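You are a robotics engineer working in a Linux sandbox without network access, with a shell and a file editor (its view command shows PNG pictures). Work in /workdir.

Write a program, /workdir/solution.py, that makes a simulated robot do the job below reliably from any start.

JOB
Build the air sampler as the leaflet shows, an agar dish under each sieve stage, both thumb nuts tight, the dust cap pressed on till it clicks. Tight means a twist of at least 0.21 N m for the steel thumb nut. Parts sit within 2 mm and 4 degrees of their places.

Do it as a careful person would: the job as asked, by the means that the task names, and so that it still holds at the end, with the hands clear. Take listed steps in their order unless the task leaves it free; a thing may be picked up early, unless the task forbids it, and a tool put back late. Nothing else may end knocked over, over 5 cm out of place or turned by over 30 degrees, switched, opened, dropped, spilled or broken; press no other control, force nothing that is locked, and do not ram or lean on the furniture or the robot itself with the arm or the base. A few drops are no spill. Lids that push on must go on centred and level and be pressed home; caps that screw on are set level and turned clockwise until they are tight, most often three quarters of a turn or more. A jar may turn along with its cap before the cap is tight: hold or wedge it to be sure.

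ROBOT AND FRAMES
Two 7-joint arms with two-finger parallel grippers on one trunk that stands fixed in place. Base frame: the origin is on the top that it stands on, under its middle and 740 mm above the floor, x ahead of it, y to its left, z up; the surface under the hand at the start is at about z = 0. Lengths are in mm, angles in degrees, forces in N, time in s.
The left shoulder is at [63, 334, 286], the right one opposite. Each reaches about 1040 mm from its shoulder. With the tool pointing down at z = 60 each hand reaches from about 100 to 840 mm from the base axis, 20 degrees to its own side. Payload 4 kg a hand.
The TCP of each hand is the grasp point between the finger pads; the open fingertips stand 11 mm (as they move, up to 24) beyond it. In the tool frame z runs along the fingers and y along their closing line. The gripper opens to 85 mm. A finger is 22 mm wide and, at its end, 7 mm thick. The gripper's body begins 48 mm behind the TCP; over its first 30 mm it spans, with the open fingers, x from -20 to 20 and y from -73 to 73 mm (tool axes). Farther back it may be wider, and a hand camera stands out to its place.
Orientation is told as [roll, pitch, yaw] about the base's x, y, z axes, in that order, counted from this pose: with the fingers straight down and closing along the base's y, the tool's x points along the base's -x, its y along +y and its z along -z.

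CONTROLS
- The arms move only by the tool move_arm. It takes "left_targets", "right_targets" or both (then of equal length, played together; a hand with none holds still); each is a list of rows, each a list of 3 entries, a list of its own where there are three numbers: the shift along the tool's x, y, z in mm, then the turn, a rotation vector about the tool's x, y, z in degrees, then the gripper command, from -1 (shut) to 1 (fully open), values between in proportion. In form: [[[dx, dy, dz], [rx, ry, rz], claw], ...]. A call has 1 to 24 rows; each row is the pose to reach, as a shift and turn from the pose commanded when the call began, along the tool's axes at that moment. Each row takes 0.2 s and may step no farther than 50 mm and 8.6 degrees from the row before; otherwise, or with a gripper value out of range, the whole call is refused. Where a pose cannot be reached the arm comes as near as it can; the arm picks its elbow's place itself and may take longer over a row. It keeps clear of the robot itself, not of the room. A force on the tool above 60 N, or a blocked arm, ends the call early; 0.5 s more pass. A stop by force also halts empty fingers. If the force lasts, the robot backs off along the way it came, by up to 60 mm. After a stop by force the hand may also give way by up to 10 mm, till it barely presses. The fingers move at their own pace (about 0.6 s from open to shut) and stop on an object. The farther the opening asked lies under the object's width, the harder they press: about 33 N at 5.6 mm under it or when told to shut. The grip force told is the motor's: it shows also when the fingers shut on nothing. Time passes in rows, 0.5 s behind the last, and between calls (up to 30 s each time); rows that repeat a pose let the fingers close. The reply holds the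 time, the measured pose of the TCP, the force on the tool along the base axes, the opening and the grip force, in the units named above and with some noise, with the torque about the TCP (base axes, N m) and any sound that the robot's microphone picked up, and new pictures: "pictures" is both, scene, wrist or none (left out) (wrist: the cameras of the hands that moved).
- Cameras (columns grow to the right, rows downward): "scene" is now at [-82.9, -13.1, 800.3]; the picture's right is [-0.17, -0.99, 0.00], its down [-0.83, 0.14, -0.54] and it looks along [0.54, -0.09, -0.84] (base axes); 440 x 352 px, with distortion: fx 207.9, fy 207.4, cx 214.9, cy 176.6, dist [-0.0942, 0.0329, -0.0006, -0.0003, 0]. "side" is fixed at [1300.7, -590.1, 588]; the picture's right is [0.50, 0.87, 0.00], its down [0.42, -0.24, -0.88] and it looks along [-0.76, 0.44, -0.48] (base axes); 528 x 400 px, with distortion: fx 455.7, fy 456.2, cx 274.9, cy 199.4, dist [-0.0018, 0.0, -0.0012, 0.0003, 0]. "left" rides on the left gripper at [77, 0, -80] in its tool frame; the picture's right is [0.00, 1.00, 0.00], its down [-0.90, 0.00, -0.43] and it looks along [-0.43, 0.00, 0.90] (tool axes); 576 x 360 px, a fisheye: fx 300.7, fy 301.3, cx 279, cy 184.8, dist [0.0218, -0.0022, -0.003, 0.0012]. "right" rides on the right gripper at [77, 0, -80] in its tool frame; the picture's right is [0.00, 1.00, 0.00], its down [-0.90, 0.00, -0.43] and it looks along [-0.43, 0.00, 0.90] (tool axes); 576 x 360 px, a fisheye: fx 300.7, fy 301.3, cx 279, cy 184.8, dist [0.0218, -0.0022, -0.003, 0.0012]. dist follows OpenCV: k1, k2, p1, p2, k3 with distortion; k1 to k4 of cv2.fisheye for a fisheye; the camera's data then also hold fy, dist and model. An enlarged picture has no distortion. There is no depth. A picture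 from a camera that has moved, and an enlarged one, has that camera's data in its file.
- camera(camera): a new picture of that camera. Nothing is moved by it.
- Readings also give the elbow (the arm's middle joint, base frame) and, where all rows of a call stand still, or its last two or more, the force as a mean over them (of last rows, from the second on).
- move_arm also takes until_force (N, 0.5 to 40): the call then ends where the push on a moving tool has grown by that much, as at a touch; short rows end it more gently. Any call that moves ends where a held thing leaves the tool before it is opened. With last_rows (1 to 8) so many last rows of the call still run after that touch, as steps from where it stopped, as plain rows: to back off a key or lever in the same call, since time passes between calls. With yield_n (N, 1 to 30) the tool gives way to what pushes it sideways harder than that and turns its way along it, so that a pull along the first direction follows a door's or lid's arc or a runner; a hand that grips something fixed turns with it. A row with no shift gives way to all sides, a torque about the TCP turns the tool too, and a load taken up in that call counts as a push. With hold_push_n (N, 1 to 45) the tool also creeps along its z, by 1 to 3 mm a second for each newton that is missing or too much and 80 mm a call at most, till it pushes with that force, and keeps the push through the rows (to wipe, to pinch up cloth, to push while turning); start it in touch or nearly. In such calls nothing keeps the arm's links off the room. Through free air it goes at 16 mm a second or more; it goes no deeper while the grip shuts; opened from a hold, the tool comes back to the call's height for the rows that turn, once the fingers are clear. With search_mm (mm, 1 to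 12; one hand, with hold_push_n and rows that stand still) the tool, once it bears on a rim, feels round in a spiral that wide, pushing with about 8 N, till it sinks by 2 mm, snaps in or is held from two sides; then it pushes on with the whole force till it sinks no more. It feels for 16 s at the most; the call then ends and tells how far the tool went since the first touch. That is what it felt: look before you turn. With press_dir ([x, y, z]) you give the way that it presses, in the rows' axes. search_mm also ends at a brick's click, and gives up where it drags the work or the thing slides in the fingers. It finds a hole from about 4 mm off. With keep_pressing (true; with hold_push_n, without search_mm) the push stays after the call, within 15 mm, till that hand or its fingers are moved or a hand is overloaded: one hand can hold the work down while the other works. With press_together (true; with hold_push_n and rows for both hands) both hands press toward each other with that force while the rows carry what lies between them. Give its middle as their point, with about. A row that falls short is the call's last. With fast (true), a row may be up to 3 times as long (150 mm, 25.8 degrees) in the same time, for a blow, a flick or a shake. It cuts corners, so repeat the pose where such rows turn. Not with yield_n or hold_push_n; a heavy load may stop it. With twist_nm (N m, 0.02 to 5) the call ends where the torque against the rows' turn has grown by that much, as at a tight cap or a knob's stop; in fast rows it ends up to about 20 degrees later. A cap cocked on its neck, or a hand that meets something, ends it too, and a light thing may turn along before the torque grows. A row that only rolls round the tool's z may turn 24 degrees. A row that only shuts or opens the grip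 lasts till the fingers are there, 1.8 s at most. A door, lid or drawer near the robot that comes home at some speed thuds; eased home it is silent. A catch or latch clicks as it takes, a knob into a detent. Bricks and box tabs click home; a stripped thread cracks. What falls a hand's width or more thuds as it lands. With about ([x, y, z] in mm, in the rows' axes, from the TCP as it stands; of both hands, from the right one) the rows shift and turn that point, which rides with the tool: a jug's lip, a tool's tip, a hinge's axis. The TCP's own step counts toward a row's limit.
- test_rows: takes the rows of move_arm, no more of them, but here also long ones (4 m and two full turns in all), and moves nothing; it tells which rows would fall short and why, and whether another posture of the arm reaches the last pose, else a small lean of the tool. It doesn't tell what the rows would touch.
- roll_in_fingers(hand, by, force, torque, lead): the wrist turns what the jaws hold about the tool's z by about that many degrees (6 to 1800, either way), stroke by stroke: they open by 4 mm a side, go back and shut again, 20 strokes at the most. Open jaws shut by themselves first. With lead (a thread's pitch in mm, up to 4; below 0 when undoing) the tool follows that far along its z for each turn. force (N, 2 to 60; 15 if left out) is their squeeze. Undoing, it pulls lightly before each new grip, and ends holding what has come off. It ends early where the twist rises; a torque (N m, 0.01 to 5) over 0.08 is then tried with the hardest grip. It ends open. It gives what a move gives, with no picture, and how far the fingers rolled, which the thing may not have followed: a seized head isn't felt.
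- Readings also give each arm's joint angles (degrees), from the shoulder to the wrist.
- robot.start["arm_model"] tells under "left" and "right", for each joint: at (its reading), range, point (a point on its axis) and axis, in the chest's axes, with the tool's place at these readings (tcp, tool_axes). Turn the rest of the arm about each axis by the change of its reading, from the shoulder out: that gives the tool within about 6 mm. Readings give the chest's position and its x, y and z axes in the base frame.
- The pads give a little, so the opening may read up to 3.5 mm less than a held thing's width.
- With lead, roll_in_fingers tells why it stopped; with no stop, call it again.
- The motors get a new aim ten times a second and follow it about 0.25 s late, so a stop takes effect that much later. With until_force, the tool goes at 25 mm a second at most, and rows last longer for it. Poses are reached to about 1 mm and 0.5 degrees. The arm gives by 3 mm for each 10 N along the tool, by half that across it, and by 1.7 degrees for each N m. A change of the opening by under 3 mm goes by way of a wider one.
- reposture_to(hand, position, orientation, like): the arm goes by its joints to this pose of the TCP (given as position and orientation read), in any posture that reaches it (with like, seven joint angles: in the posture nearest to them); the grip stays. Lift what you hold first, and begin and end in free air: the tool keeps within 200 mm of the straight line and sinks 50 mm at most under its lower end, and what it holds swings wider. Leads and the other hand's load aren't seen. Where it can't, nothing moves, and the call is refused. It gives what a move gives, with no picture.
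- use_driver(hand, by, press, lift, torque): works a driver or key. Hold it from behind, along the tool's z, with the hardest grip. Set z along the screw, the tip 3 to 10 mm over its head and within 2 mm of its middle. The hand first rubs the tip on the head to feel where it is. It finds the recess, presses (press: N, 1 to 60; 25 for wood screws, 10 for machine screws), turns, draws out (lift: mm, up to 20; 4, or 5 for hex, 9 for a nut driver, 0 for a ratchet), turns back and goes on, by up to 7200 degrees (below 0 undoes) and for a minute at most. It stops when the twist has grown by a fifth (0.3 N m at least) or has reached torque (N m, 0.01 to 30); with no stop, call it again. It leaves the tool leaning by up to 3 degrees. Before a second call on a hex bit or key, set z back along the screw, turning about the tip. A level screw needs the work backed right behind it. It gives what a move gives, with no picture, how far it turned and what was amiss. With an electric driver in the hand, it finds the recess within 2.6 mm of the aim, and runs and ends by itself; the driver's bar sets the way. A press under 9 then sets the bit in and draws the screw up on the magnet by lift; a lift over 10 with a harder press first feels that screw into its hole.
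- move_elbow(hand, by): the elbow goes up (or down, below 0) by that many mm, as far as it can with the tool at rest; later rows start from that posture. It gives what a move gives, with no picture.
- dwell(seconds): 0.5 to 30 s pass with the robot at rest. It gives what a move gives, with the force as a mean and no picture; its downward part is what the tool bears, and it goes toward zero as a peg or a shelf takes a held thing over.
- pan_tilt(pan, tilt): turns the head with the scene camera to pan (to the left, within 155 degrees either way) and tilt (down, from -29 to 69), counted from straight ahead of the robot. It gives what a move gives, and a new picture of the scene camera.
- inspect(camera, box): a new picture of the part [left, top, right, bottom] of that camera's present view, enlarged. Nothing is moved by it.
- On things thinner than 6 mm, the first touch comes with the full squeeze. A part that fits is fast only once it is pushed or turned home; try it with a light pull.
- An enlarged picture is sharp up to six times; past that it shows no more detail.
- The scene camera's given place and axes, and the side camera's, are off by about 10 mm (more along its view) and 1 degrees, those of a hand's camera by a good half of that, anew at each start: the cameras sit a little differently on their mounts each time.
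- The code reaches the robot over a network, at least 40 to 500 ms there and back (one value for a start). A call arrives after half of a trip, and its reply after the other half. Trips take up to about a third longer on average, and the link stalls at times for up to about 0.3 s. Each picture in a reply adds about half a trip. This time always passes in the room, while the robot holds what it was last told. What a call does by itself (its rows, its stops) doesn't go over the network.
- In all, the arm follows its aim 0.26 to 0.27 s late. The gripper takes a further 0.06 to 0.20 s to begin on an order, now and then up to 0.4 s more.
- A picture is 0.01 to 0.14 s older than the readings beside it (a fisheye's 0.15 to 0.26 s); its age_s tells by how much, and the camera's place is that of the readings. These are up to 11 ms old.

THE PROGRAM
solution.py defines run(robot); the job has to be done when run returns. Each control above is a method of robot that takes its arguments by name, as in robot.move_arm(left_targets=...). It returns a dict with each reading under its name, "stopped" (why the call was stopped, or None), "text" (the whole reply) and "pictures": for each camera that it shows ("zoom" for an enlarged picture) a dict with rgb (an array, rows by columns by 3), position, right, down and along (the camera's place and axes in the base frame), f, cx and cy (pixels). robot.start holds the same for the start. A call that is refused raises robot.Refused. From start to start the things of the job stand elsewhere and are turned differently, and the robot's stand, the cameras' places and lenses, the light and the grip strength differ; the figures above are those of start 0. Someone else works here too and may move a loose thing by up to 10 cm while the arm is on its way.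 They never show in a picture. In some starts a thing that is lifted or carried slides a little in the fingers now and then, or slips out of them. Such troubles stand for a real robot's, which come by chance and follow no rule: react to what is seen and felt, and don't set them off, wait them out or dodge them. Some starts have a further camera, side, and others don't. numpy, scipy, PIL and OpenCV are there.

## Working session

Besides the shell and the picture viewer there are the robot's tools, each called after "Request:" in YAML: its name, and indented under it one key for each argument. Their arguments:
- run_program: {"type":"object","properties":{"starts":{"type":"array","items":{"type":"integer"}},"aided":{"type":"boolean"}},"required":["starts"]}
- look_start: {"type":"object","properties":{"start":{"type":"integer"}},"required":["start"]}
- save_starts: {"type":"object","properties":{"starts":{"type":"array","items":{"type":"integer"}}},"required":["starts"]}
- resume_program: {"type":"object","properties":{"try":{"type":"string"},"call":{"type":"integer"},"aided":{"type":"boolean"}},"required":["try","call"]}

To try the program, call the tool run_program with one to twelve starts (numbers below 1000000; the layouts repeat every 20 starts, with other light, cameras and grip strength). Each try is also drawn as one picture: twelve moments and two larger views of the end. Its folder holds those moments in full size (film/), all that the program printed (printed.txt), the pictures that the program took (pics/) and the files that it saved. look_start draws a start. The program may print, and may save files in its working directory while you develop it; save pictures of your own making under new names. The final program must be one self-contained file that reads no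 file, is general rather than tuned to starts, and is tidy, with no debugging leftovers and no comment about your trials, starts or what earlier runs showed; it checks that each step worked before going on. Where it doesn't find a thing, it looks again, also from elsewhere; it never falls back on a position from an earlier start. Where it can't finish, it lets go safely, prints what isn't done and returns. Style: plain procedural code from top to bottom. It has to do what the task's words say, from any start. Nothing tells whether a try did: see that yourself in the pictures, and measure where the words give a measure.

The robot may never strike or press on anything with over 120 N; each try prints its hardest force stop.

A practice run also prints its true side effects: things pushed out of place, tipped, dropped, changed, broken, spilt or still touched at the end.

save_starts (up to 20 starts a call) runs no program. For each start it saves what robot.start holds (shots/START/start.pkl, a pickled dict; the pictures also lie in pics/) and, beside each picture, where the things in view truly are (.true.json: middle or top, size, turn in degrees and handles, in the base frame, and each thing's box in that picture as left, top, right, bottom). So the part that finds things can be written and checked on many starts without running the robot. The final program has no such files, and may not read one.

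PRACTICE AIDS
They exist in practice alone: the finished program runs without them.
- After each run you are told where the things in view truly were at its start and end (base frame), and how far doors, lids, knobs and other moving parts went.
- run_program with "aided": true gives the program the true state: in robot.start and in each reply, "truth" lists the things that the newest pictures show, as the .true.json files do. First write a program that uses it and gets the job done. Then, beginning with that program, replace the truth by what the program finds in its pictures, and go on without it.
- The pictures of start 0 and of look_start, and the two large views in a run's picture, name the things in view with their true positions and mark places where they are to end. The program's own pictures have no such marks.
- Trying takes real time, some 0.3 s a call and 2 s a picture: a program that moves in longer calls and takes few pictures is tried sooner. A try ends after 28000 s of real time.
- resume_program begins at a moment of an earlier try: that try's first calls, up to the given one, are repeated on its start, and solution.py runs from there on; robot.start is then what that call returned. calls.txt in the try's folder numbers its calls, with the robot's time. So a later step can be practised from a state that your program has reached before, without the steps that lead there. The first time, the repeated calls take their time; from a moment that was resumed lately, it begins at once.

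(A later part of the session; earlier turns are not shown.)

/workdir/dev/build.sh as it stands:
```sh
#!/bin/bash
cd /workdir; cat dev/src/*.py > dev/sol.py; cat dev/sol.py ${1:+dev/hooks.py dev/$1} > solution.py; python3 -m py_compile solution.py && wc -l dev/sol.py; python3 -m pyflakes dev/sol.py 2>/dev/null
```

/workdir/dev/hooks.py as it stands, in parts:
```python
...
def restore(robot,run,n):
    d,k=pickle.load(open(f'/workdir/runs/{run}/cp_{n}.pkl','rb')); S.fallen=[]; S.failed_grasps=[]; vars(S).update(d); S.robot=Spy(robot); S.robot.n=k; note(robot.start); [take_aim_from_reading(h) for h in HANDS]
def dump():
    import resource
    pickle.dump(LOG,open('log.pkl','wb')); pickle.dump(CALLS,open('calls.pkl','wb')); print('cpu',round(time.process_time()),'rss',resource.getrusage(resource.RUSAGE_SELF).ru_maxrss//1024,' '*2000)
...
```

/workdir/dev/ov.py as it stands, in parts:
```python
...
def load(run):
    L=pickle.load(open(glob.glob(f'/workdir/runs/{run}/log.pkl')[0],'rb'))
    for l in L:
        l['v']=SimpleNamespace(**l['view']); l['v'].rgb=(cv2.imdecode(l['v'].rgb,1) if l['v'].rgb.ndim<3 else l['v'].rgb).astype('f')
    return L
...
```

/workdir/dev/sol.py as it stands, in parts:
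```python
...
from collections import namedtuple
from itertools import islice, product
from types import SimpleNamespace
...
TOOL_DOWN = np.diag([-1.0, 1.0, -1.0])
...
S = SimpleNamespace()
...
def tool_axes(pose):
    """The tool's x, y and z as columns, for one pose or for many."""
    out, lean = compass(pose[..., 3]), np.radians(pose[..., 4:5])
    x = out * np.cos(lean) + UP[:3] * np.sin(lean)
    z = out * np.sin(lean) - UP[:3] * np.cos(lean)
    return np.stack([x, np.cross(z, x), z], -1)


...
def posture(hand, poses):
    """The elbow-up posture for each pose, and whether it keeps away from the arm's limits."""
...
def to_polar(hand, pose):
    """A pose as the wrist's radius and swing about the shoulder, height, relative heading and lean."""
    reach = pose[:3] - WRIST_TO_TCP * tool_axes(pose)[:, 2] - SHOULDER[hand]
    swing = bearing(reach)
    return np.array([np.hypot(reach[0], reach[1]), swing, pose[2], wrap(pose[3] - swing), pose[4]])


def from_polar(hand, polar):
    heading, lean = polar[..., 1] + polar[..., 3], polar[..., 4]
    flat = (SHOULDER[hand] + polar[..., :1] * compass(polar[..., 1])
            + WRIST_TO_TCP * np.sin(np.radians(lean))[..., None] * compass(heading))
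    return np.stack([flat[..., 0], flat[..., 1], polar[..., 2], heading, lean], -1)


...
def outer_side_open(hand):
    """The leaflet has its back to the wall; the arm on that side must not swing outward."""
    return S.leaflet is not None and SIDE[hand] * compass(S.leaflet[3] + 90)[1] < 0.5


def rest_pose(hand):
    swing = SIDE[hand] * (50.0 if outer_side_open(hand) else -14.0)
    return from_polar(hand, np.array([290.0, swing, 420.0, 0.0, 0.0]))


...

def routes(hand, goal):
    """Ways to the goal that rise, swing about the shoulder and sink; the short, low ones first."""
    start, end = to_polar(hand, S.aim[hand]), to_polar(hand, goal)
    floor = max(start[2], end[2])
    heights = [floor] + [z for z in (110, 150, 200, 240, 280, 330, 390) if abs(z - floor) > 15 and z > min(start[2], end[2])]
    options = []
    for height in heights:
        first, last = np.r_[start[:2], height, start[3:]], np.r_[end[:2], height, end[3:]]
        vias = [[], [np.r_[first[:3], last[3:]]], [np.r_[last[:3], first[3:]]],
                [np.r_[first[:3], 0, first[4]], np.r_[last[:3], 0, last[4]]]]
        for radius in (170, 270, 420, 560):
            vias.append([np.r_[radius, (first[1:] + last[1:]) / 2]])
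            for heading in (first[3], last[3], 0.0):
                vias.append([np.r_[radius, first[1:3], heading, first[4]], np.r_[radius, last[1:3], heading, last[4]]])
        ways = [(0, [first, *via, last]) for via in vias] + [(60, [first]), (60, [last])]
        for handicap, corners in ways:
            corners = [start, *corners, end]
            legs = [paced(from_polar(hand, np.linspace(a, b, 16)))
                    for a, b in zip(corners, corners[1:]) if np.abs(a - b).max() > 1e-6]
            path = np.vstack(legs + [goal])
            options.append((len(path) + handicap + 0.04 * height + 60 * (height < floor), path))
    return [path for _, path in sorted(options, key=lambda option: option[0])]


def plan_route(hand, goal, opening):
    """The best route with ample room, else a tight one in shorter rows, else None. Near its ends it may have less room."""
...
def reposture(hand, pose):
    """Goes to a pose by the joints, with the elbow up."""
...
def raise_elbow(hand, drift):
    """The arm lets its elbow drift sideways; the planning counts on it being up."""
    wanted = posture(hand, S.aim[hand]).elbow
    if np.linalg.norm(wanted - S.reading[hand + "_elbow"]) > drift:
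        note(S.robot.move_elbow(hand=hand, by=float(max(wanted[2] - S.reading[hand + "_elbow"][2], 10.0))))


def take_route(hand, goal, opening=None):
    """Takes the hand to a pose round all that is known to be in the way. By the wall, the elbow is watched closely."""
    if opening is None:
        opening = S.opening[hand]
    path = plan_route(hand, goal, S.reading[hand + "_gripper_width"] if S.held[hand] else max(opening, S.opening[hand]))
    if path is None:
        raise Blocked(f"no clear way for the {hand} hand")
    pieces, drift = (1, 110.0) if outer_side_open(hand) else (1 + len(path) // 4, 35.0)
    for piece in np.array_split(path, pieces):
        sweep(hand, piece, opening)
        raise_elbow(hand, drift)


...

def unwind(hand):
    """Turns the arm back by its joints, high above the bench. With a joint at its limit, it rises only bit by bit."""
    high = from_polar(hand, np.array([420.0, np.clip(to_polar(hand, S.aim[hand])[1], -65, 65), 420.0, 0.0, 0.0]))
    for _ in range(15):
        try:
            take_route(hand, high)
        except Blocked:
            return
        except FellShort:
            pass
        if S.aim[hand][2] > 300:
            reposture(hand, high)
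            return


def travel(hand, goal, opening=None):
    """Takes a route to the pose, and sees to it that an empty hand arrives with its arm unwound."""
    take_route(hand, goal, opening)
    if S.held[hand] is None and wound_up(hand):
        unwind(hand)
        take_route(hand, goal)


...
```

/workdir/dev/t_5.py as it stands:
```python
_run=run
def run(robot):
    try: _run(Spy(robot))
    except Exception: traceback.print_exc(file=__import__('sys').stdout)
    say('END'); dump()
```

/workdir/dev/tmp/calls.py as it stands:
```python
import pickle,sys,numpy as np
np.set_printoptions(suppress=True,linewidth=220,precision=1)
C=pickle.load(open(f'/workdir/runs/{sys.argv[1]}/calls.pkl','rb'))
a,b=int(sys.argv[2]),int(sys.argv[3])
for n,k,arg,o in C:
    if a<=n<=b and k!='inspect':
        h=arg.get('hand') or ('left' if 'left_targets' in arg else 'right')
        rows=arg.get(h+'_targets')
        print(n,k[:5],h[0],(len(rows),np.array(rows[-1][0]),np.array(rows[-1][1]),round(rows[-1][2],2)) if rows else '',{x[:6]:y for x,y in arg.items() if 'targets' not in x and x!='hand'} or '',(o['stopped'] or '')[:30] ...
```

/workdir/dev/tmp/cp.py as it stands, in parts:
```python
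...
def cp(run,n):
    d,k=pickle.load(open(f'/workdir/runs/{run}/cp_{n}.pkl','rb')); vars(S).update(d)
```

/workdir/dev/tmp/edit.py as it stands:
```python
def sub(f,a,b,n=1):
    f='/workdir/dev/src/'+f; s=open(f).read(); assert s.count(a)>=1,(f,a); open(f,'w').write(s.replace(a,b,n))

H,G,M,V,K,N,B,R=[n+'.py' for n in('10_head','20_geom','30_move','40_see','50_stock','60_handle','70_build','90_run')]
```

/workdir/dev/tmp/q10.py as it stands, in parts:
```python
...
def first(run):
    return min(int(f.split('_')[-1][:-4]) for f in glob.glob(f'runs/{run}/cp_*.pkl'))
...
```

```bash
cd /workdir/dev; python3 tmp/calls.py 039_start187 1 90 j | grep ' r ' | cut -c1-250 | tail -42; tail -25 ../runs/039_start187/calls.txt | cut -c1-260; python3 - <<'EOF'
import pickle
s=pickle.load(open('/workdir/shots/7/start.pkl','rb')) if __import__('os').path.exists('/workdir/shots/7/start.pkl') else None
if s:
    for j in s['arm_model']['right']['joints'] if 'joints' in s['arm_model']['right'] else s['arm_model']['right'].items(): print(j)
EOF
```

```text
2 repos r  {'positi': [341.385760620039, -259.8426502760964, 420.0], 'orient': [0.0, 0.0, -165.99999999999997], 'like': [13.999999999999998, -3.193037067772376, 0.0, 88.95017050468475, -0.0, 94.24286656308762, -3.1805546814635168e-15]}  [341.2, -259.
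3 pan_t r  {'pan': 0, 'tilt': 69}  [341.1, -259.7, 420.2] [0.1, -0.1, -166.1] F [-0.2, -0.9, 0.6] 85.2 [6.0, -2.9, -7.2, 88.6, -0.3, 94.4, 0.6]
6 move_ r (12, array([   3.2, -126.7,   45.9]), array([  6.8,  24.4, -30.5]), 1.0)   [312.9, -138.1, 373.9] [-0.2, 25.0, -135.2] F [0.8, 0.2, -0.3] 85.2 [15.7, -17.3, -10.1, 113.0, -12.7, 60.7, 22.9]
8 move_ r (20, array([ -31.3, -177.2,  147.7]), array([-19.6, -19.6,  88.4]), 1.0)   [214.9, 13.4, 226.1] [0.1, 0.1, 134.9] F [-0.1, 0.9, 0.0] 85.2 [44.6, 16.7, -26.7, 104.8, 8.6, 60.7, -119.6]
10 move_ r (16, array([-159.3,  -33.5,  -73.5]), array([  7.9,  10.2, -74.7]), 1.0)   [123.2, 149.7, 299.6] [0.1, 11.8, -149.8] F [0.3, 0.4, -0.4] 85.2 [62.3, 25.1, -40.6, 83.4, 28.2, 74.6, -76.4]
12 move_ r (11, array([-59.2, 239.9,  -6.4]), array([ 0., 13.,  0.]), 1.0)   [192.4, -87.6, 296.1] [0.1, 24.8, -149.9] F [-0.3, -0.4, 0.3] 85.2 [40.5, -18.3, -29.0, 126.1, 8.8, 51.1, -44.0]
14 move_ r (15, array([  42.4, -157.9,   94.2]), array([ 13.1, -22.6, -59. ]), 1.0)   [182.1, 87.3, 228.8] [0.1, 0.0, -89.9] F [-0.4, -0.1, -0.3] 85.2 [50.2, 25.2, -33.9, 94.2, 15.3, 65.3, 2.1]
16 move_ r (12, array([-160.3,   67.1,  -41.1]), array([ 10.5,  39.1, -28.7]), 1.0)   [246.4, -74.9, 268.5] [0.0, 40.2, -59.9] F [0.6, 0.4, 0.0] 85.2 [-44.4, 28.5, -82.1, 120.1, -15.0, 52.2, 93.5]
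17 move_ r  {'by': 43.23383426612554}  [246.3, -74.7, 268.6] [0.0, 40.2, -59.9] F [-0.2, 0.0, -0.1] 85.2 [-28.5, 13.0, -51.8, 120.4, -34.2, 61.7, 116.3]
19 move_ r (15, array([ 93.3, -37.4, 132.6]), array([ 20.9, -36.3, -57.4]), 1.0)   [137.7, 44.2, 225.3] [0.0, -0.2, -0.3] F [0.7, -1.0, 0.2] 85.2 [39.0, 23.7, -53.8, 103.6, 21.5, 63.5, 79.3]
20 move_ r  {'by': 21.44790760053604}  [137.6, 44.3, 225.5] [0.0, -0.2, -0.3] F [0.7, -0.5, 0.0] 85.2 [61.2, 16.6, -21.8, 104.3, 7.3, 60.4, 94.0]
22 move_ r (21, array([-33.,   4.,   0.]), array([  0.1,   0. , 157. ]), 0.55)   [170.3, 48.9, 226.3] [-0.1, 0.0, -157.0] F [0.6, 0.1, 0.4] 65.8 [79.3, 16.4, 7.4, 102.9, -2.4, 60.8, -48.1]
23 move_ r (17, array([ 14.8,   5.3, 154.7]), array([ 0. ,  0. , 72.8]), 0.55)   [186.1, 49.3, 69.9] [-0.1, 0.1, 130.1] F [-1.4, -0.1, -0.3] 66.3 [84.5, 33.0, 18.2, 114.5, -17.1, 35.0, -104.8]
25 move_ r (24, array([   0.1,   -0. , -168.4]), array([   0. ,   -0. , -138.8]), 0.55)   [186.8, 49.2, 239.9] [0.1, -0.1, -90.9] F [0.5, -0.7, -0.3] 66.1 [69.3, 16.4, -2.7, 100.0, 1.0, 63.6, 16.8]
26 move_ r (13, array([ -0.,  -0., 168.]), array([  0. ,   0. , -41.2]), 0.55)   [187.1, 48.5, 73.0] [0.3, 0.0, -50.0] F [0.6, -0.5, 0.0] 66.1 [66.8, 32.2, -6.3, 113.9, 6.3, 34.0, 52.6]
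28 move_ r (20, array([ 0.2, -0.1,  0.2]), array([ 0., -0., 80.]), 0.55)   [187.9, 48.7, 70.4] [-0.1, 0.1, -130.0] F [-1.3, 0.1, -0.1] 66.1 [77.6, 32.3, 8.9, 114.3, -8.6, 33.9, -12.9]
30 move_ r (20, array([-188.4,  -33.3, -277.9]), array([  4.2,  11.5, -39.8]), 1.0)   [39.9, -74.6, 350.1] [0.0, 12.0, -90.2] F [0.0, 0.7, -0.2] 84.9 [97.2, -16.6, 1.0, 113.3, 1.7, 71.4, -6.8]
32 move_ r (13, array([-47.2, 265.1,  -4.4]), array([-19.1,  11.8,  57. ]), 1.0)   [304.9, -120.1, 342.8] [0.1, 25.1, -149.8] F [-0.1, 1.7, 0.3] 84.9 [71.1, -16.8, 16.4, 118.4, 18.0, 55.7, -31.5]
34 move_ r (21, array([-400.8,  178. , -187. ]), array([-38.1,  -6.7, 149.3]), 1.0)   [12.0, -495.5, 344.1] [0.1, 3.6, 56.2] F [-0.2, 0.6, -0.5] 84.9 [-6.6, -44.1, 33.0, 117.2, 26.4, 101.0, -86.9]
35 move_ r (8, array([-18. ,  68.8,   4. ]), array([-0.8, -3.6, 26.2]), 1.0)   [-34.5, -442.8, 339.2] [0.2, 0.1, 29.9] F [0.0, -0.2, 0.3] 84.9 [-49.9, -37.6, 31.4, 118.4, 18.8, 94.9, -72.8]
36 move_ r  {'by': 53.47835075616217}  [-34.5, -442.9, 339.2] [0.2, 0.1, 29.9] F [0.2, 0.5, 0.4] 84.9 [-106.9, -24.6, 11.9, 117.9, 5.1, 86.2, -32.6]
38 move_ r (23, array([-319.8, -115.1,   -5.5]), array([  29.4,   12.2, -132.4]), 1.0)   [299.0, -381.9, 346.8] [0.1, 24.8, 165.1] F [0.6, 0.0, 0.4] 84.9 [-49.1, -30.6, -16.1, 123.0, -17.6, 63.5, 23.2]
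39 move_ r  {'by': 10.0}  [298.5, -382.0, 345.9] [0.1, 24.8, 165.0] F [0.6, 0.6, 0.5] 84.9 [-39.4, -29.4, -12.5, 123.3, -12.7, 61.5, 15.9]
41 move_ r (15, array([ 215.1, -350.1,  100.6]), array([ 12.7,   0. , -27.2]), 1.0)   [619.6, -104.9, 343.0] [0.3, 24.9, -164.7] F [-0.7, -0.2, -0.1] 84.9 [-1.5, 28.5, -42.5, 75.1, 30.7, 61.1, -28.1]
43 move_ r (12, array([-65.4, 267.9, -30.4]), array([-12.6,   0. ,  27.2]), 1.0)   [620.8, -383.4, 346.1] [0.0, 24.9, 165.2] F [-0.4, 0.4, -0.9] 84.9 [-26.2, 21.0, -34.3, 82.6, 23.2, 57.4, -27.3]
45 move_ r (13, array([ 117.2, -301.7,   86.1]), array([ 16.1,  14.7, -25.3]), 1.0)   [834.7, -128.0, 315.9] [0.1, 40.2, -164.8] F [0.0, -0.4, 0.0] 84.9 [0.2, 47.8, -36.7, 52.8, 38.2, 47.3, -18.5]
47 move_ r (11, array([-46.1, 224.4, -38.7]), array([-19.3,  -0. ,  23. ]), 1.0)   [833.5, -360.1, 317.0] [0.0, 40.1, 165.0] F [0.4, 0.1, -0.4] 84.9 [-8.7, 42.4, -23.8, 58.9, 39.4, 47.1, -37.6]
49 move_ r (22, array([-330.4,  337. , -413. ]), array([-12.2, -38.7,  33.5]), 1.0)   [246.5, -549.1, 419.9] [-0.1, -0.1, 129.9] F [-0.4, -0.4, 0.3] 84.9 [-68.7, -3.1, -17.2, 88.7, -1.0, 94.4, 1.3]
76 move_ r (24, array([-519.9, -456.4,  177.3]), array([ -0.,   0., -70.]), 1.0)   [262.4, 140.2, 240.9] [0.1, -0.2, -160.1] F [-0.1, -0.4, -0.1] 84.9 [-80.4, -47.8, -105.5, 76.0, -45.5, 88.6, -10.3]
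77 move_ r (5, array([ 0. ,  0. , 98.3]), array([0., 0., 0.]), 1.0)   [262.5, 139.6, 146.0] [0.1, -0.1, -160.1] F [0.1, 0.2, -0.3] 84.9 [-80.1, -54.2, -108.8, 85.3, -51.7, 77.8, -5.0]
78 move_ r  {'by': 99.47036814661408}  [262.6, 139.7, 146.4] [0.1, -0.1, -160.1] F [0.2, 0.0, -0.5] 84.9 [-109.7, -36.3, -169.5, 86.6, -7.4, 57.9, -38.0]
79 move_ r (17, array([ -53.9,   75.7, -275. ]), array([  0.,   0., -45.]), 1.0)   [237.2, 49.9, 419.6] [0.0, -0.2, -114.9] F [0.3, -0.2, -0.1] 84.9 [-96.1, -17.0, -146.9, 67.7, -9.2, 98.1, 11.9]
80 move_ r (6, array([ 0.8, -0. , -0.4]), array([0. , 0.2, 0.1]), 1.0)   [237.3, 50.9, 420.7] [-0.2, 0.2, -114.9] F [-0.8, -0.5, 0.5] 84.9 [-96.1, -16.8, -146.8, 67.8, -9.4, 97.8, 11.9]
81 move_ r (6, array([-0.1,  0.3,  0.7]), array([-0.2, -0.2,  0.1]), 1.0)   [237.6, 50.9, 419.6] [0.1, 0.2, -115.2] F [1.0, -1.1, 0.1] 84.9 [-95.8, -16.8, -146.6, 67.9, -9.2, 97.6, 11.5]
82 move_ r (6, array([-0.3,  0. , -0.4]), array([ 0.1, -0.2, -0.2]), 1.0)   [237.6, 50.9, 419.5] [0.1, 0.2, -115.2] F [0.4, 0.5, 0.1] 84.9 [-95.7, -16.9, -146.6, 67.9, -9.2, 97.6, 11.5]
83 move_ r (6, array([-0.3,  0. , -0.5]), array([ 0.1, -0.2, -0.2]), 1.0)   [237.6, 50.9, 419.8] [-0.1, -0.5, -114.7] F [0.6, 0.0, -0.3] 84.9 [-96.2, -17.4, -146.6, 67.1, -9.6, 98.6, 12.3]
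84 move_ r (6, array([-0.3,  0. , -0.2]), array([-0.1,  0.5,  0.3]), 1.0)   [237.6, 50.5, 420.7] [0.1, 0.2, -115.2] F [0.3, -0.1, 0.1] 84.9 [-95.6, -16.9, -146.3, 67.7, -9.3, 97.9, 11.6]
85 move_ r (6, array([ 0.1, -0. ,  0.7]), array([ 0.1, -0.2, -0.2]), 1.0)   [236.5, 50.6, 419.3] [0.1, 0.2, -115.2] F [-0.3, 0.2, 0.2] 84.9 [-95.4, -16.8, -146.3, 68.0, -9.2, 97.5, 11.5]
86 move_ r (6, array([ 0.5,  0.9, -0.7]), array([ 0.1, -0.2, -0.2]), 1.0)   [239.0, 51.7, 419.3] [0.1, -0.3, -114.9] F [0.3, -0.5, 0.1] 84.9 [-95.9, -17.5, -146.2, 67.1, -9.6, 98.4, 12.3]
87 move_ r (6, array([-1.6, -0. , -0.7]), array([0.1, 0.3, 0.2]), 1.0)   [237.6, 48.9, 421.6] [-0.1, 0.1, -114.9] F [-0.1, -0.1, 0.3] 84.9 [-95.6, -16.8, -146.0, 67.7, -9.6, 98.1, 12.3]
88 move_ r (6, array([1.5, 0. , 1.6]), array([-0.1, -0.1,  0.2]), 1.0)   [239.0, 49.8, 419.6] [-0.1, 0.1, -114.9] F [-1.4, -1.0, -0.3] 84.9 [-95.7, -17.0, -145.8, 67.8, -9.7, 97.8, 12.5]
89 move_ r (6, array([ 0.1,  0. , -0.4]), array([-0.1, -0.1,  0.3]), 1.0)   [238.4, 50.0, 420.4] [-0.1, 0.1, -115.4] F [0.4, 0.3, -0.3] 84.9 [-95.5, -17.0, -145.6, 67.7, -9.7, 98.0, 11.9]
65 175.5 s inspect
66 181.2 s move_arm
67 181.3 s inspect
68 190.5 s move_arm
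69 191.7 s move_arm
70 194.0 s move_elbow
71 194.1 s inspect
72 201.1 s move_arm
73 203.2 s move_elbow
74 203.3 s inspect
75 208.2 s move_arm
76 213.7 s move_arm
77 215.4 s move_arm
78 218.2 s move_elbow
79 222.3 s move_arm
80 224.2 s move_arm
81 226.1 s move_arm
82 228.1 s move_arm
83 230.0 s move_arm
84 231.9 s move_arm
85 233.8 s move_arm
86 235.7 s move_arm
87 237.7 s move_arm
88 239.6 s move_arm
89 241.6 s move_arm
('at', [12.14, 5.77, -23.99, 85.12, 2.34, 89.6, 143.97])
('range', [[-175.0, 175.0], [-126.0, 126.0], [-175.0, 175.0], [2.0, 145.0], [-175.0, 175.0], [-117.0, 117.0], [-175.0, 175.0]])
('point', [[60.0, -330.0, -128.3], [61.1, -335.3, 0.0], [83.1, -337.0, 209.4], [100.1, -327.4, 418.9], [264.9, -199.7, 417.8], [350.4, -137.2, 417.0], [350.4, -137.1, 249.6]])
('axis', [[0.0, 0.0, 1.0], [-0.2102, 0.9777, 0.0], [-0.0982, -0.0211, -0.9949], [-0.5875, 0.8082, 0.0409], [-0.8087, -0.5882, 0.0069], [-0.5882, 0.8087, 0.0], [-0.0001, -0.0001, 1.0]])
('slides', [False, False, False, False, False, False, False])
('tcp', [350.4, -137.1, 107.5])
('tool_axes', [[-1.0, 0.0, -0.0001], [0.0, 1.0, 0.0001], [0.0001, 0.0001, -1.0]])
```

View /workdir/runs/039_start187/film.png

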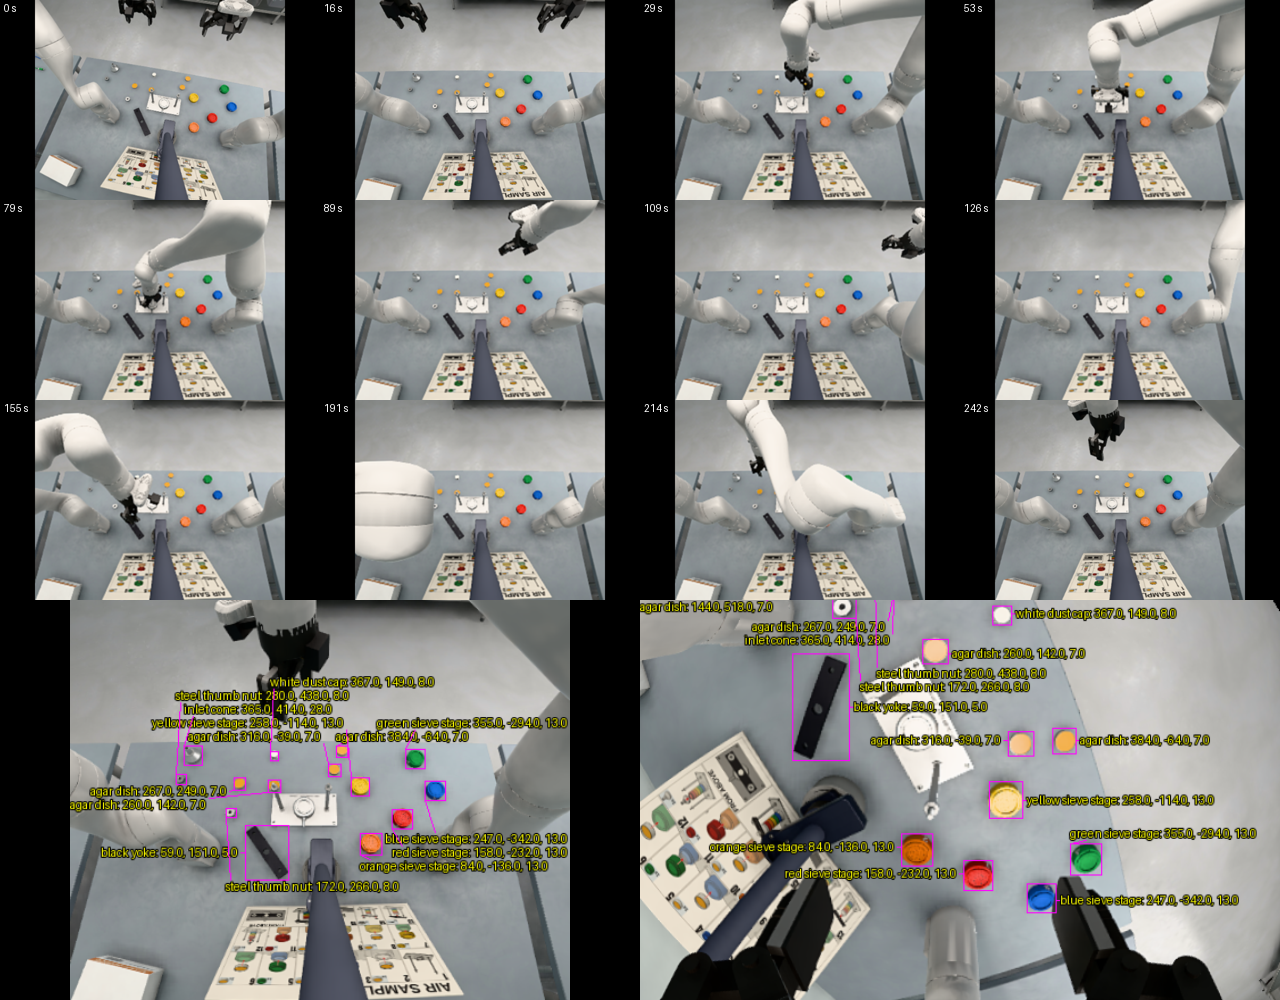

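```bash
cd /workdir/dev; cat t_13.py; cat > t_14.py <<'EOF'
def run(robot):
    restore(robot,'039_start187',79)
    h='right'
    def tr(pose,like=None):
        orientation = Rotation.from_matrix(tool_axes(pose) @ TOOL_DOWN).as_euler("xyz", degrees=True)
        try:
            reposture(h,pose); print('OK',to_polar(h,pose),S.reading[h+'_joint angles']); return True
        except robot.Refused as e: print('refused',to_polar(h,pose),S.reading[h+'_joint angles'],posture(h,pose).joints,e); return False
    for r,s,z in ((420,65,420),(360,65,420),(330,65,420),(420,50,420),(420,35,420),(420,20,420),(420,0,420)):
        p=from_polar(h,np.array([r,s,z,0,0.]))
        take_route(h,p)
        if tr(p): break
    dump()
EOF
./build.sh t_14.py
```

```text
def run(robot):
    try:
        restore(robot,'035_start158',203)
        h='right'
        def J(t): print(t,S.reading[h+'_position'],S.reading[h+'_joint angles'])
        hook('follow',lambda o,*a,**k:J('f'))
        J('start'); recover(); J('end')
    except Exception: traceback.print_exc(file=__import__('sys').stdout)
2013 dev/sol.py
```

Request:
resume_program:
  try: "039_start187"
  call: 79
  aided: true

```text
start 187: the program ran to its end; ended at 234 s after 4 calls; force stops 0; side effects: none; picture: runs/040_start187/film.png
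truly, at the start (base frame, mm): agar dish middle [384.0, -64.0, 7.0], turned 138.0 degrees; blue sieve stage middle [247.0, -342.0, 13.0], turned -104.0 degrees; agar dish middle [316.0, -39.0, 7.0], turned -110.0 degrees; green sieve stage middle [355.0, -294.0, 13.0], turned -34.0 degrees; agar dish middle [267.0, 249.0, 7.0], turned 67.0 degrees; yellow sieve stage middle [258.0, -114.0, 13.0], turned 105.0 degrees; agar dish middle [260.0, 142.0, 7.0], turned 151.0 degrees; orange sieve stage middle [84.0, -136.0, 13.0], turned -3.0 degrees; agar dish middle [144.0, 518.0, 7.0], turned -166.0 degrees; red sieve stage middle [158.0, -232.0, 13.0], turned -5.0 degrees; inlet cone middle [365.0, 414.0, 28.0], turned -163.0 degrees; black yoke middle [59.0, 151.0, 5.0], turned -142.0 degrees; steel thumb nut middle [280.0, 438.0, 8.0], turned 153.0 degrees; steel thumb nut middle [172.0, 266.0, 8.0], turned 128.0 degrees; white dust cap middle [367.0, 149.0, 8.0], turned -128.0 degrees
truly, at the end (base frame, mm): agar dish middle [384.0, -64.0, 7.0], turned 138.0 degrees; blue sieve stage middle [247.0, -342.0, 13.0], turned -104.0 degrees; agar dish middle [316.0, -39.0, 7.0], turned -110.0 degrees; green sieve stage middle [355.0, -294.0, 13.0], turned -34.0 degrees; agar dish middle [267.0, 249.0, 7.0], turned 67.0 degrees; yellow sieve stage middle [258.0, -114.0, 13.0], turned 105.0 degrees; agar dish middle [260.0, 142.0, 7.0], turned 151.0 degrees; orange sieve stage middle [84.0, -136.0, 13.0], turned -3.0 degrees; agar dish middle [144.0, 518.0, 7.0], turned -166.0 degrees; red sieve stage middle [158.0, -232.0, 13.0], turned -5.0 degrees; inlet cone middle [365.0, 414.0, 28.0], turned -163.0 degrees; black yoke middle [59.0, 151.0, 5.0], turned -142.0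 degrees; steel thumb nut middle [280.0, 438.0, 8.0], turned 153.0 degrees; steel thumb nut middle [172.0, 266.0, 8.0], turned 128.0 degrees; white dust cap middle [367.0, 149.0, 8.0], turned -128.0 degrees
refused [420.  65. 420.   0.   0.] [-96.1, -16.8, -146.8, 67.8, -9.4, 97.7, 11.9] [65.   14.85  0.   68.45 -0.   96.7   0.  ] it found no way there; nothing moved
#82 t234 UNFLIP right [212.  -4. 420.  65.   0.] [59.6, 6.7, -6.2, 78.7, 0.8, 94.8, -0.7]
OK [360.  65. 420.   0.   0.] [59.6, 6.7, -6.2, 78.7, 0.8, 94.8, -0.7]
cpu 0 rss 115
```

```bash
cd /workdir/dev/tmp; cat > w1.py <<'EOF'
import pickle,glob,numpy as np
np.set_printoptions(suppress=True,linewidth=220,precision=0)
n=0
for f in sorted(glob.glob('/workdir/runs/0[23]*/calls.pkl')):
    C=pickle.load(open(f,'rb'))
    if len(C)<80: continue
    n+=1
    for h in('left','right'):
        prev=None; was=False
        for k,name,a,o in C:
            if h+'_joint angles' not in o: continue
            q=np.array(o[h+'_joint angles']); w=(np.abs(q)[[0,2,4]]>(170,100,130)).any()
            if w!=was and k>2: print(f.split('/')[3],h,k,name,'WOUND' if w else 'free',prev[0],prev[1],'->',np.array(o[h+'_position']),q,o[h+'_gripper_width'])
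            was=w; prev=(np.array(o[h+'_position']),q)
print(n)
EOF
python3 w1.py | cut -c1-200 | tail -70
```

```text
025_start22 left 299 move_arm WOUND [234. -44. 344.] [-14.  28. -86.  98.   6.  62.  54.] -> [123.  48. 344.] [ -14.   33. -103.  103.    9.   78.   74.] 85.2
025_start22 left 300 move_arm free [123.  48. 344.] [ -14.   33. -103.  103.    9.   78.   74.] -> [ 86.  13. 339.] [ 24.   6. -67.  98.   6.  80. -32.] 85.2
025_start22 left 349 move_arm WOUND [699. 154. 344.] [  3.  41. -46.  56.  49.  78. -56.] -> [241. 102. 342.] [ -48.   10. -110.  103.   12.   78.  -39.] 85.2
025_start22 left 353 move_arm free [178.  91. 338.] [ -39.   14. -116.  105.   14.   80.  -29.] -> [910. 173. 316.] [  8.  62. -38.  22.  49.  64. -23.] 85.2
025_start22 left 371 move_arm WOUND [156.  23. 344.] [-20.  24. -93. 102.  -2.  73.  79.] -> [ 26.  90. 350.] [ -22.   18. -123.  107.    4.   80.   77.] 85.2
025_start22 left 374 move_arm free [ 23.  77. 350.] [ -20.   16. -119.  105.    2.   80.   81.] -> [559.  67. 348.] [  6.  18. -30.  86.  14.  51. -10.] 85.2
025_start22 right 242 move_arm WOUND [   7. -144.  347.] [125. -25. -12. 122.  20.  77. -80.] -> [ 317. -219.  142.] [146. -24. 111. 132.  32.  44. -38.] 85.3
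025_start22 right 250 move_arm free [ 254. -217.  345.] [171.  36. 158. 124.  -9.  66. -10.] -> [625. -58. 343.] [ 63.  46.  69.  56. -27.  81. -41.] 85.3
028_start63 right 672 move_elbow WOUND [-165.   25.  344.] [ -1. -64. -57.  87. -48.  99. -27.] -> [-164.   24.  344.] [ -15.  -17. -142.   87.   15.   76.  -87.] 84.8
028_start63 right 682 move_elbow free [202. -30. 419.] [   6.   33. -106.   82.   33.  105.  -40.] -> [202. -30. 419.] [  4.  11. -73.  82.  10.  95. -11.] 84.8
028_start63 right 1509 move_arm WOUND [283. -62. 344.] [-40.  17. -70. 106. -26.  70.  99.] -> [ -21. -123.  345.] [ -47.    5. -125.  110.  -20.   90.  127.] 84.8
028_start63 right 1512 move_arm free [ 94.  -8. 422.] [ -58.   -8. -110.   86.  -26.  100.  113.] -> [202. -15. 421.] [-50. -18. -87.  82. -20.  96.  39.] 84.8
028_start63 right 1514 move_elbow WOUND [201. -31. 419.] [-50. -21. -83.  82. -21. 100.  29.] -> [201. -31. 419.] [ -57.   -9. -107.   82.   -8.   95.   14.] 84.8
028_start63 right 1515 reposture_to free [201. -31. 419.] [ -57.   -9. -107.   82.   -8.   95.   14.] -> [199. -31. 420.] [ 51.   3. -14.  83.   1.  94.  -1.] 84.8
028_start67 left 313 move_arm WOUND [247. 552. 419.] [-87.  -3. -33.  88.  -2.  94.   3.] -> [ 154. -233.  402.] [ -93.  -42. -146.   29.  -24.  112.  -69.] 85.2
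028_start67 left 316 reposture_to free [198.  30. 420.] [ -88.   -3. -147.   83.   -2.   94.    6.] -> [200.  31. 420.] [57.  3. -8. 83.  1. 94. -0.] 85.2
028_start67 right 74 move_arm WOUND [ 248. -552.  421.] [-70.  -3. -19.  88.  -1.  94.   2.] -> [260. 142. 242.] [ -80.  -48. -105.   76.  -46.   89.  -10.] 85.1
028_start67 right 78 reposture_to free [200. -31. 419.] [ -90.   -3. -149.   83.   -2.   94.    6.] -> [200. -30. 420.] [ 53.   3. -12.  83.   0.  94.  -0.] 85.1
030_start82 right 178 move_arm WOUND [ 680. -261.   65.] [ 15.  78. -14.  20.  36. 104.  46.] -> [ 690. -241.  102.] [ 21.  83. 112.   2. -86. 117.  54.] 47.5
030_start82 right 181 move_arm free [ 690. -241.  102.] [ 21.  83. 112.   2. -86. 117.  54.] -> [ 680. -264.  144.] [ 33.  75.  97.  59. -80. 103. 103.] 85.3
031_start105 right 167 move_elbow WOUND [ -98. -131.  140.] [ 15. -48. -81. 132. -46.  63. -40.] -> [ -98. -131.  140.] [ -26.  -12. -156.  133.    5.   38. -103.] 85.3
031_start105 right 170 move_elbow free [198. -31. 420.] [   7.   34. -107.   82.   34.  106.  -41.] -> [198. -31. 420.] [  3.  11. -76.  82.  11.  95. -12.] 85.3
031_start105 right 173 move_arm WOUND [  -6. -182.  421.] [ 63. -26. -29. 100.  -6. 100. -72.] -> [ -98. -130.  140.] [   9.  -23. -110.  132.  -20.   42.  -75.] 85.3
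031_start105 right 183 move_arm free [ 216. -277.  280.] [ -59.   36. -133.  126.   30.   89. -154.] -> [ 548. -125.   39.] [-16.  80. -86.  96.  88.  81. -58.] 53.1
031_start107 right 74 move_arm WOUND [ 249. -552.  419.] [-70.  -3. -18.  88.  -1.  94.   1.] -> [262. 142. 243.] [ -80.  -49. -103.   76.  -47.   90.  -20.] 85.2
031_start107 right 78 reposture_to free [198. -30. 420.] [ -89.   -3. -148.   83.   -2.   94.    6.] -> [199. -31. 420.] [62.  2. -3. 83.  0. 94.  0.] 85.2
032_start127 left 396 move_arm WOUND [249. 550. 420.] [-99.  -3. -45.  88.  -2.  94.   4.] -> [ 158. -235.  398.] [ -93.  -43. -144.   29.  -25.  112.  -69.] 85.3
032_start127 left 399 reposture_to free [201.  30. 420.] [ -88.   -4. -146.   83.   -2.   94.    6.] -> [200.  32. 420.] [ 51.   3. -14.  83.   0.  94.  -0.] 85.3
032_start138 right 204 move_arm WOUND [375.  50.  70.] [ 66.  53.  31.  76. -23.  74.  18.] -> [ 246. -552.  307.] [ 46.  13. 114. 110. -13.  76.  22.] 48.9
032_start138 right 301 move_arm free [ 246. -552.  421.] [ 55.  12. 124.  90. -10.  96.  18.] -> [188. 109. 423.] [102.  24.  50.  61. -18. 102.  45.] 85.3
035_start150 right 283 move_arm WOUND [ 288. -261.   56.] [ 54.  29.  38. 141. -29.  22. -91.] -> [ 350. -103.  197.] [160. -27. 102. 119.  39.  54. -54.] 53.6
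035_start150 right 291 move_arm free [375. -50. 140.] [175. -51. 103. 107.  54.  70. -50.] -> [ 308. -108.  420.] [153. -26.  76.  84.  26. 102. -32.] 85.4
035_start158 right 67 move_arm WOUND [ 390. -146.  345.] [ 53.  18.  59.  91. -35.  95. 128.] -> [ 290. -545.  420.] [ 40.  21. 117.  89. -22.  98.  43.] 85.2
035_start161 left 447 move_arm WOUND [-274.  712.  343.] [-93.  31.  82.  89. -55.  85.  86.] -> [-318.  466.  345.] [-100.   62.  122.   88.  -42.  102.  -39.] 85.0
035_start161 left 449 move_elbow free [-293.  459.  144.] [-97.  76. 105. 109. -53.  84. -51.] -> [-294.  459.  145.] [-124.   30.   27.  108.   11.   54. -119.] 85.0
035_start167 left 212 move_arm WOUND [326.  26.  71.] [  69.   29.   27.  130.  114.  -15. -115.] -> [249. 553. 420.] [  36.   22.  120.   90.  161. -100. -148.] 49.6
035_start167 left 219 reposture_to free [271. 583. 421.] [  30.    6.   90.   85.  174.  -95. -171.] -> [273. 583. 420.] [-58.   2.  -9.  83.   1.  94.  -1.] 49.6
039_start185 right 173 move_elbow WOUND [ -98. -127.  140.] [ 15. -39. -89. 131. -40.  55. -49.] -> [ -98. -127.  140.] [ -24.  -12. -152.  132.    4.   38. -101.] 85.3
039_start185 right 175 move_arm free [ 136. -167.  420.] [ -40.   28. -141.   99.   18.  103. -139.] -> [238.  50. 420.] [ 24.  36. -88.  67.  38. 108. -33.] 85.3
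039_start187 right 76 move_arm WOUND [ 247. -549.  420.] [-69.  -3. -17.  89.  -1.  94.   1.] -> [262. 140. 241.] [ -80.  -48. -106.   76.  -46.   89.  -10.] 84.9
71
```

```bash
cd /workdir/dev/tmp; cat > e3.py <<'EOF'
from edit import *
s=open('/workdir/dev/src/'+M).read()
a=s.index('def unwind('); b=s.index('def travel(')
s=s[:a]+'''def unwind(hand):
    """Turns the arm back by its joints, high above the bench. With a joint at its limit, it rises only bit by bit."""
    swing = np.clip(to_polar(hand, S.aim[hand])[1], -65, 65)
    for share, radius in product((1.0, 0.75, 0.5, 0.25, 0.0), (420.0, 360.0, 320.0)):
        high = from_polar(hand, np.array([radius, share * swing, 420.0, 0.0, 0.0]))
        with suppress(Blocked, S.robot.Refused):
            with suppress(FellShort):
                take_route(hand, high)
            if S.aim[hand][2] > 300:
                reposture(hand, high)
                return


'''+s[b:]
open('/workdir/dev/src/'+M,'w').write(s)
sub(H,'from itertools','from contextlib import suppress\nfrom itertools')
sub(M,'''def routes(hand, goal):''','''def spin(hand, path):
    """How far the arm swings while its upper arm stands upright, which winds up its shoulder."""
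    joints = posture(hand, path).joints
    return np.abs(np.diff(joints[:, 0])) @ (np.abs(joints[1:, 1]) < 12)


def routes(hand, goal):''')
sub(M,'''options.append((len(path) + handicap + 0.04 * height + 60 * (height < floor), path))''',
'''options.append((len(path) + handicap + 0.04 * height + 60 * (height < floor) + 0.3 * spin(hand, path), path))''')
EOF
python3 e3.py; cd ..; ./build.sh t_5.py; cat tmp/cp.py; cat > tmp/w2.py <<'EOF'
from cp import *
import time
cp('039_start187',74)
h='right'; S.aim['left']=rest_pose('left')
t=time.time(); p=plan_route(h,np.array([262.5,139.6,146,20,0.]),85.); print(time.time()-t)
print(np.c_[p,posture(h,p).joints[:,:2]].round())
EOF
cd tmp; python3 w2.py
```

```text
2018 dev/sol.py
import sys; sys.path.insert(0,'/workdir/dev')
from ov import *
def cp(run,n):
    d,k=pickle.load(open(f'/workdir/runs/{run}/cp_{n}.pkl','rb')); vars(S).update(d)
0.08282065391540527
[[ 234. -536.  420.  -50.    0.  -50.   -6.]
 [ 208. -506.  420.  -50.    0.  -50.  -11.]
 [ 182. -475.  420.  -50.    0.  -50.  -17.]
 [ 169. -460.  420.  -50.    0.  -50.  -20.]
 [ 178. -452.  420.  -46.    0.  -46.  -20.]
 [ 193. -435.  420.  -38.    0.  -38.  -20.]
 [ 206. -416.  420.  -31.    0.  -30.  -20.]
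 [ 216. -395.  420.  -23.    0.  -23.  -20.]
 [ 224. -374.  420.  -15.    0.  -15.  -20.]
 [ 228. -351.  420.   -7.    0.   -7.  -20.]
 [ 230. -328.  420.    1.    0.    1.  -20.]
 [ 228. -305.  420.    8.    0.    8.  -20.]
 [ 223. -283.  420.   16.    0.   16.  -20.]
 [ 215. -261.  420.   24.    0.   24.  -20.]
 [ 204. -241.  420.   32.    0.   32.  -20.]
 [ 191. -222.  420.   39.    0.   39.  -20.]
 [ 175. -205.  420.   47.    0.   47.  -20.]
 [ 157. -191.  420.   55.    0.   55.  -20.]
 [ 138. -179.  420.   63.    0.   63.  -20.]
 [ 127. -174.  420.   67.    0.   67.  -20.]
 [ 136. -154.  420.   64.    0.   67.  -17.]
 [ 153. -115.  420.   58.    0.   67.  -11.]
 [ 170.  -76.  420.   52.    0.   67.   -5.]
 [ 186.  -37.  420.   46.    0.   67.    1.]
 [ 203.    2.  420.   40.    0.   67.    7.]
 [ 220.   42.  420.   35.    0.   67.   13.]
 [ 237.   81.  420.   29.    0.   67.   19.]
 [ 254.  120.  420.   23.    0.   67.   26.]
 [ 262.  140.  420.   20.    0.   67.   29.]
 [ 262.  140.  400.   20.    0.   67.   29.]
 [ 262.  140.  361.   20.    0.   67.   28.]
 [ 262.  140.  322.   20.    0.   67.   28.]
 [ 262.  140.  283.   20.    0.   67.   29.]
 [ 262.  140.  244.   20.    0.   67.   30.]
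 [ 262.  140.  205.   20.    0.   67.   32.]
 [ 262.  140.  166.   20.    0.   67.   35.]
 [ 262.  140.  146.   20.    0.   67.   36.]
 [ 262.  140.  146.   20.    0.   67.   36.]]
```

```bash
cd /workdir/dev/tmp; cat > e4.py <<'EOF'
from edit import *
sub(M,'''def spin(hand, path):
    """How far the arm swings while its upper arm stands upright, which winds up its shoulder."""
    joints = posture(hand, path).joints
    return np.abs(np.diff(joints[:, 0])) @ (np.abs(joints[1:, 1]) < 12)
''','''def swing_along(hand, path, lift=180.0):
    """How far the arm swings about its shoulder while the upper arm leans forward by less than the lift."""
    joints = posture(hand, path).joints
    return np.abs(np.diff(joints[:, 0])) @ (joints[1:, 1] < lift)
''')
sub(M,'''    """Ways to the goal that rise, swing about the shoulder and sink; the short, low ones first."""''',
'''    """Ways to the goal that rise, swing about the shoulder and sink; the short, low ones first.

    A swing with the upper arm upright winds up the shoulder's joints, and so counts as longer.
    """''')
sub(M,'''            options.append((len(path) + handicap + 0.04 * height + 60 * (height < floor) + 0.3 * spin(hand, path), path))''',
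'''            length = len(path) + 0.3 * swing_along(hand, path, 12.0)
            options.append((length + handicap + 0.04 * height + 60 * (height < floor), path))''')
sub(M,'''    wanted = posture(hand, S.aim[hand]).elbow
    if np.linalg.norm(wanted - S.reading[hand + "_elbow"]) > drift:''','''    wanted, rolled = posture(hand, S.aim[hand]).elbow, abs(S.reading[hand + "_joint angles"][2])
    if np.linalg.norm(wanted - S.reading[hand + "_elbow"]) > drift or 30 < rolled < 90:''')
sub(M,'''    pieces, drift = (1, 110.0) if outer_side_open(hand) else (1 + len(path) // 4, 35.0)
    for piece in np.array_split(path, pieces):''','''    halts, drift = (swing_along(hand, path) // 45, 110.0) if outer_side_open(hand) else (len(path) // 4, 35.0)
    for piece in np.array_split(path, int(halts) + 1):''')
EOF
python3 e4.py; cd ..; ./build.sh t_5.py; cd tmp; python3 w2.py | awk 'NR%3==1'
```

```text
2022 dev/sol.py
0.10937190055847168
 [ 316. -635.  420.  -50.    0.  -50.   12.]
 [ 378. -604.  420.  -41.    0.  -41.   15.]
 [ 448. -489.  420.  -22.    0.  -22.   15.]
 [ 479. -359.  420.   -4.    0.   -4.   15.]
 [ 466. -225.  420.   14.    0.   15.   15.]
 [ 412. -102.  420.   33.    0.   33.   15.]
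 [ 322.   -2.  420.   51.    0.   51.   15.]
 [ 226.   56.  420.   67.    0.   67.   15.]
 [ 241.   91.  420.   47.    0.   67.   21.]
 [ 259.  133.  420.   24.    0.   67.   28.]
 [ 262.  140.  361.   20.    0.   67.   28.]
 [ 262.  140.  244.   20.    0.   67.   30.]
 [ 262.  140.  146.   20.    0.   67.   36.]
```

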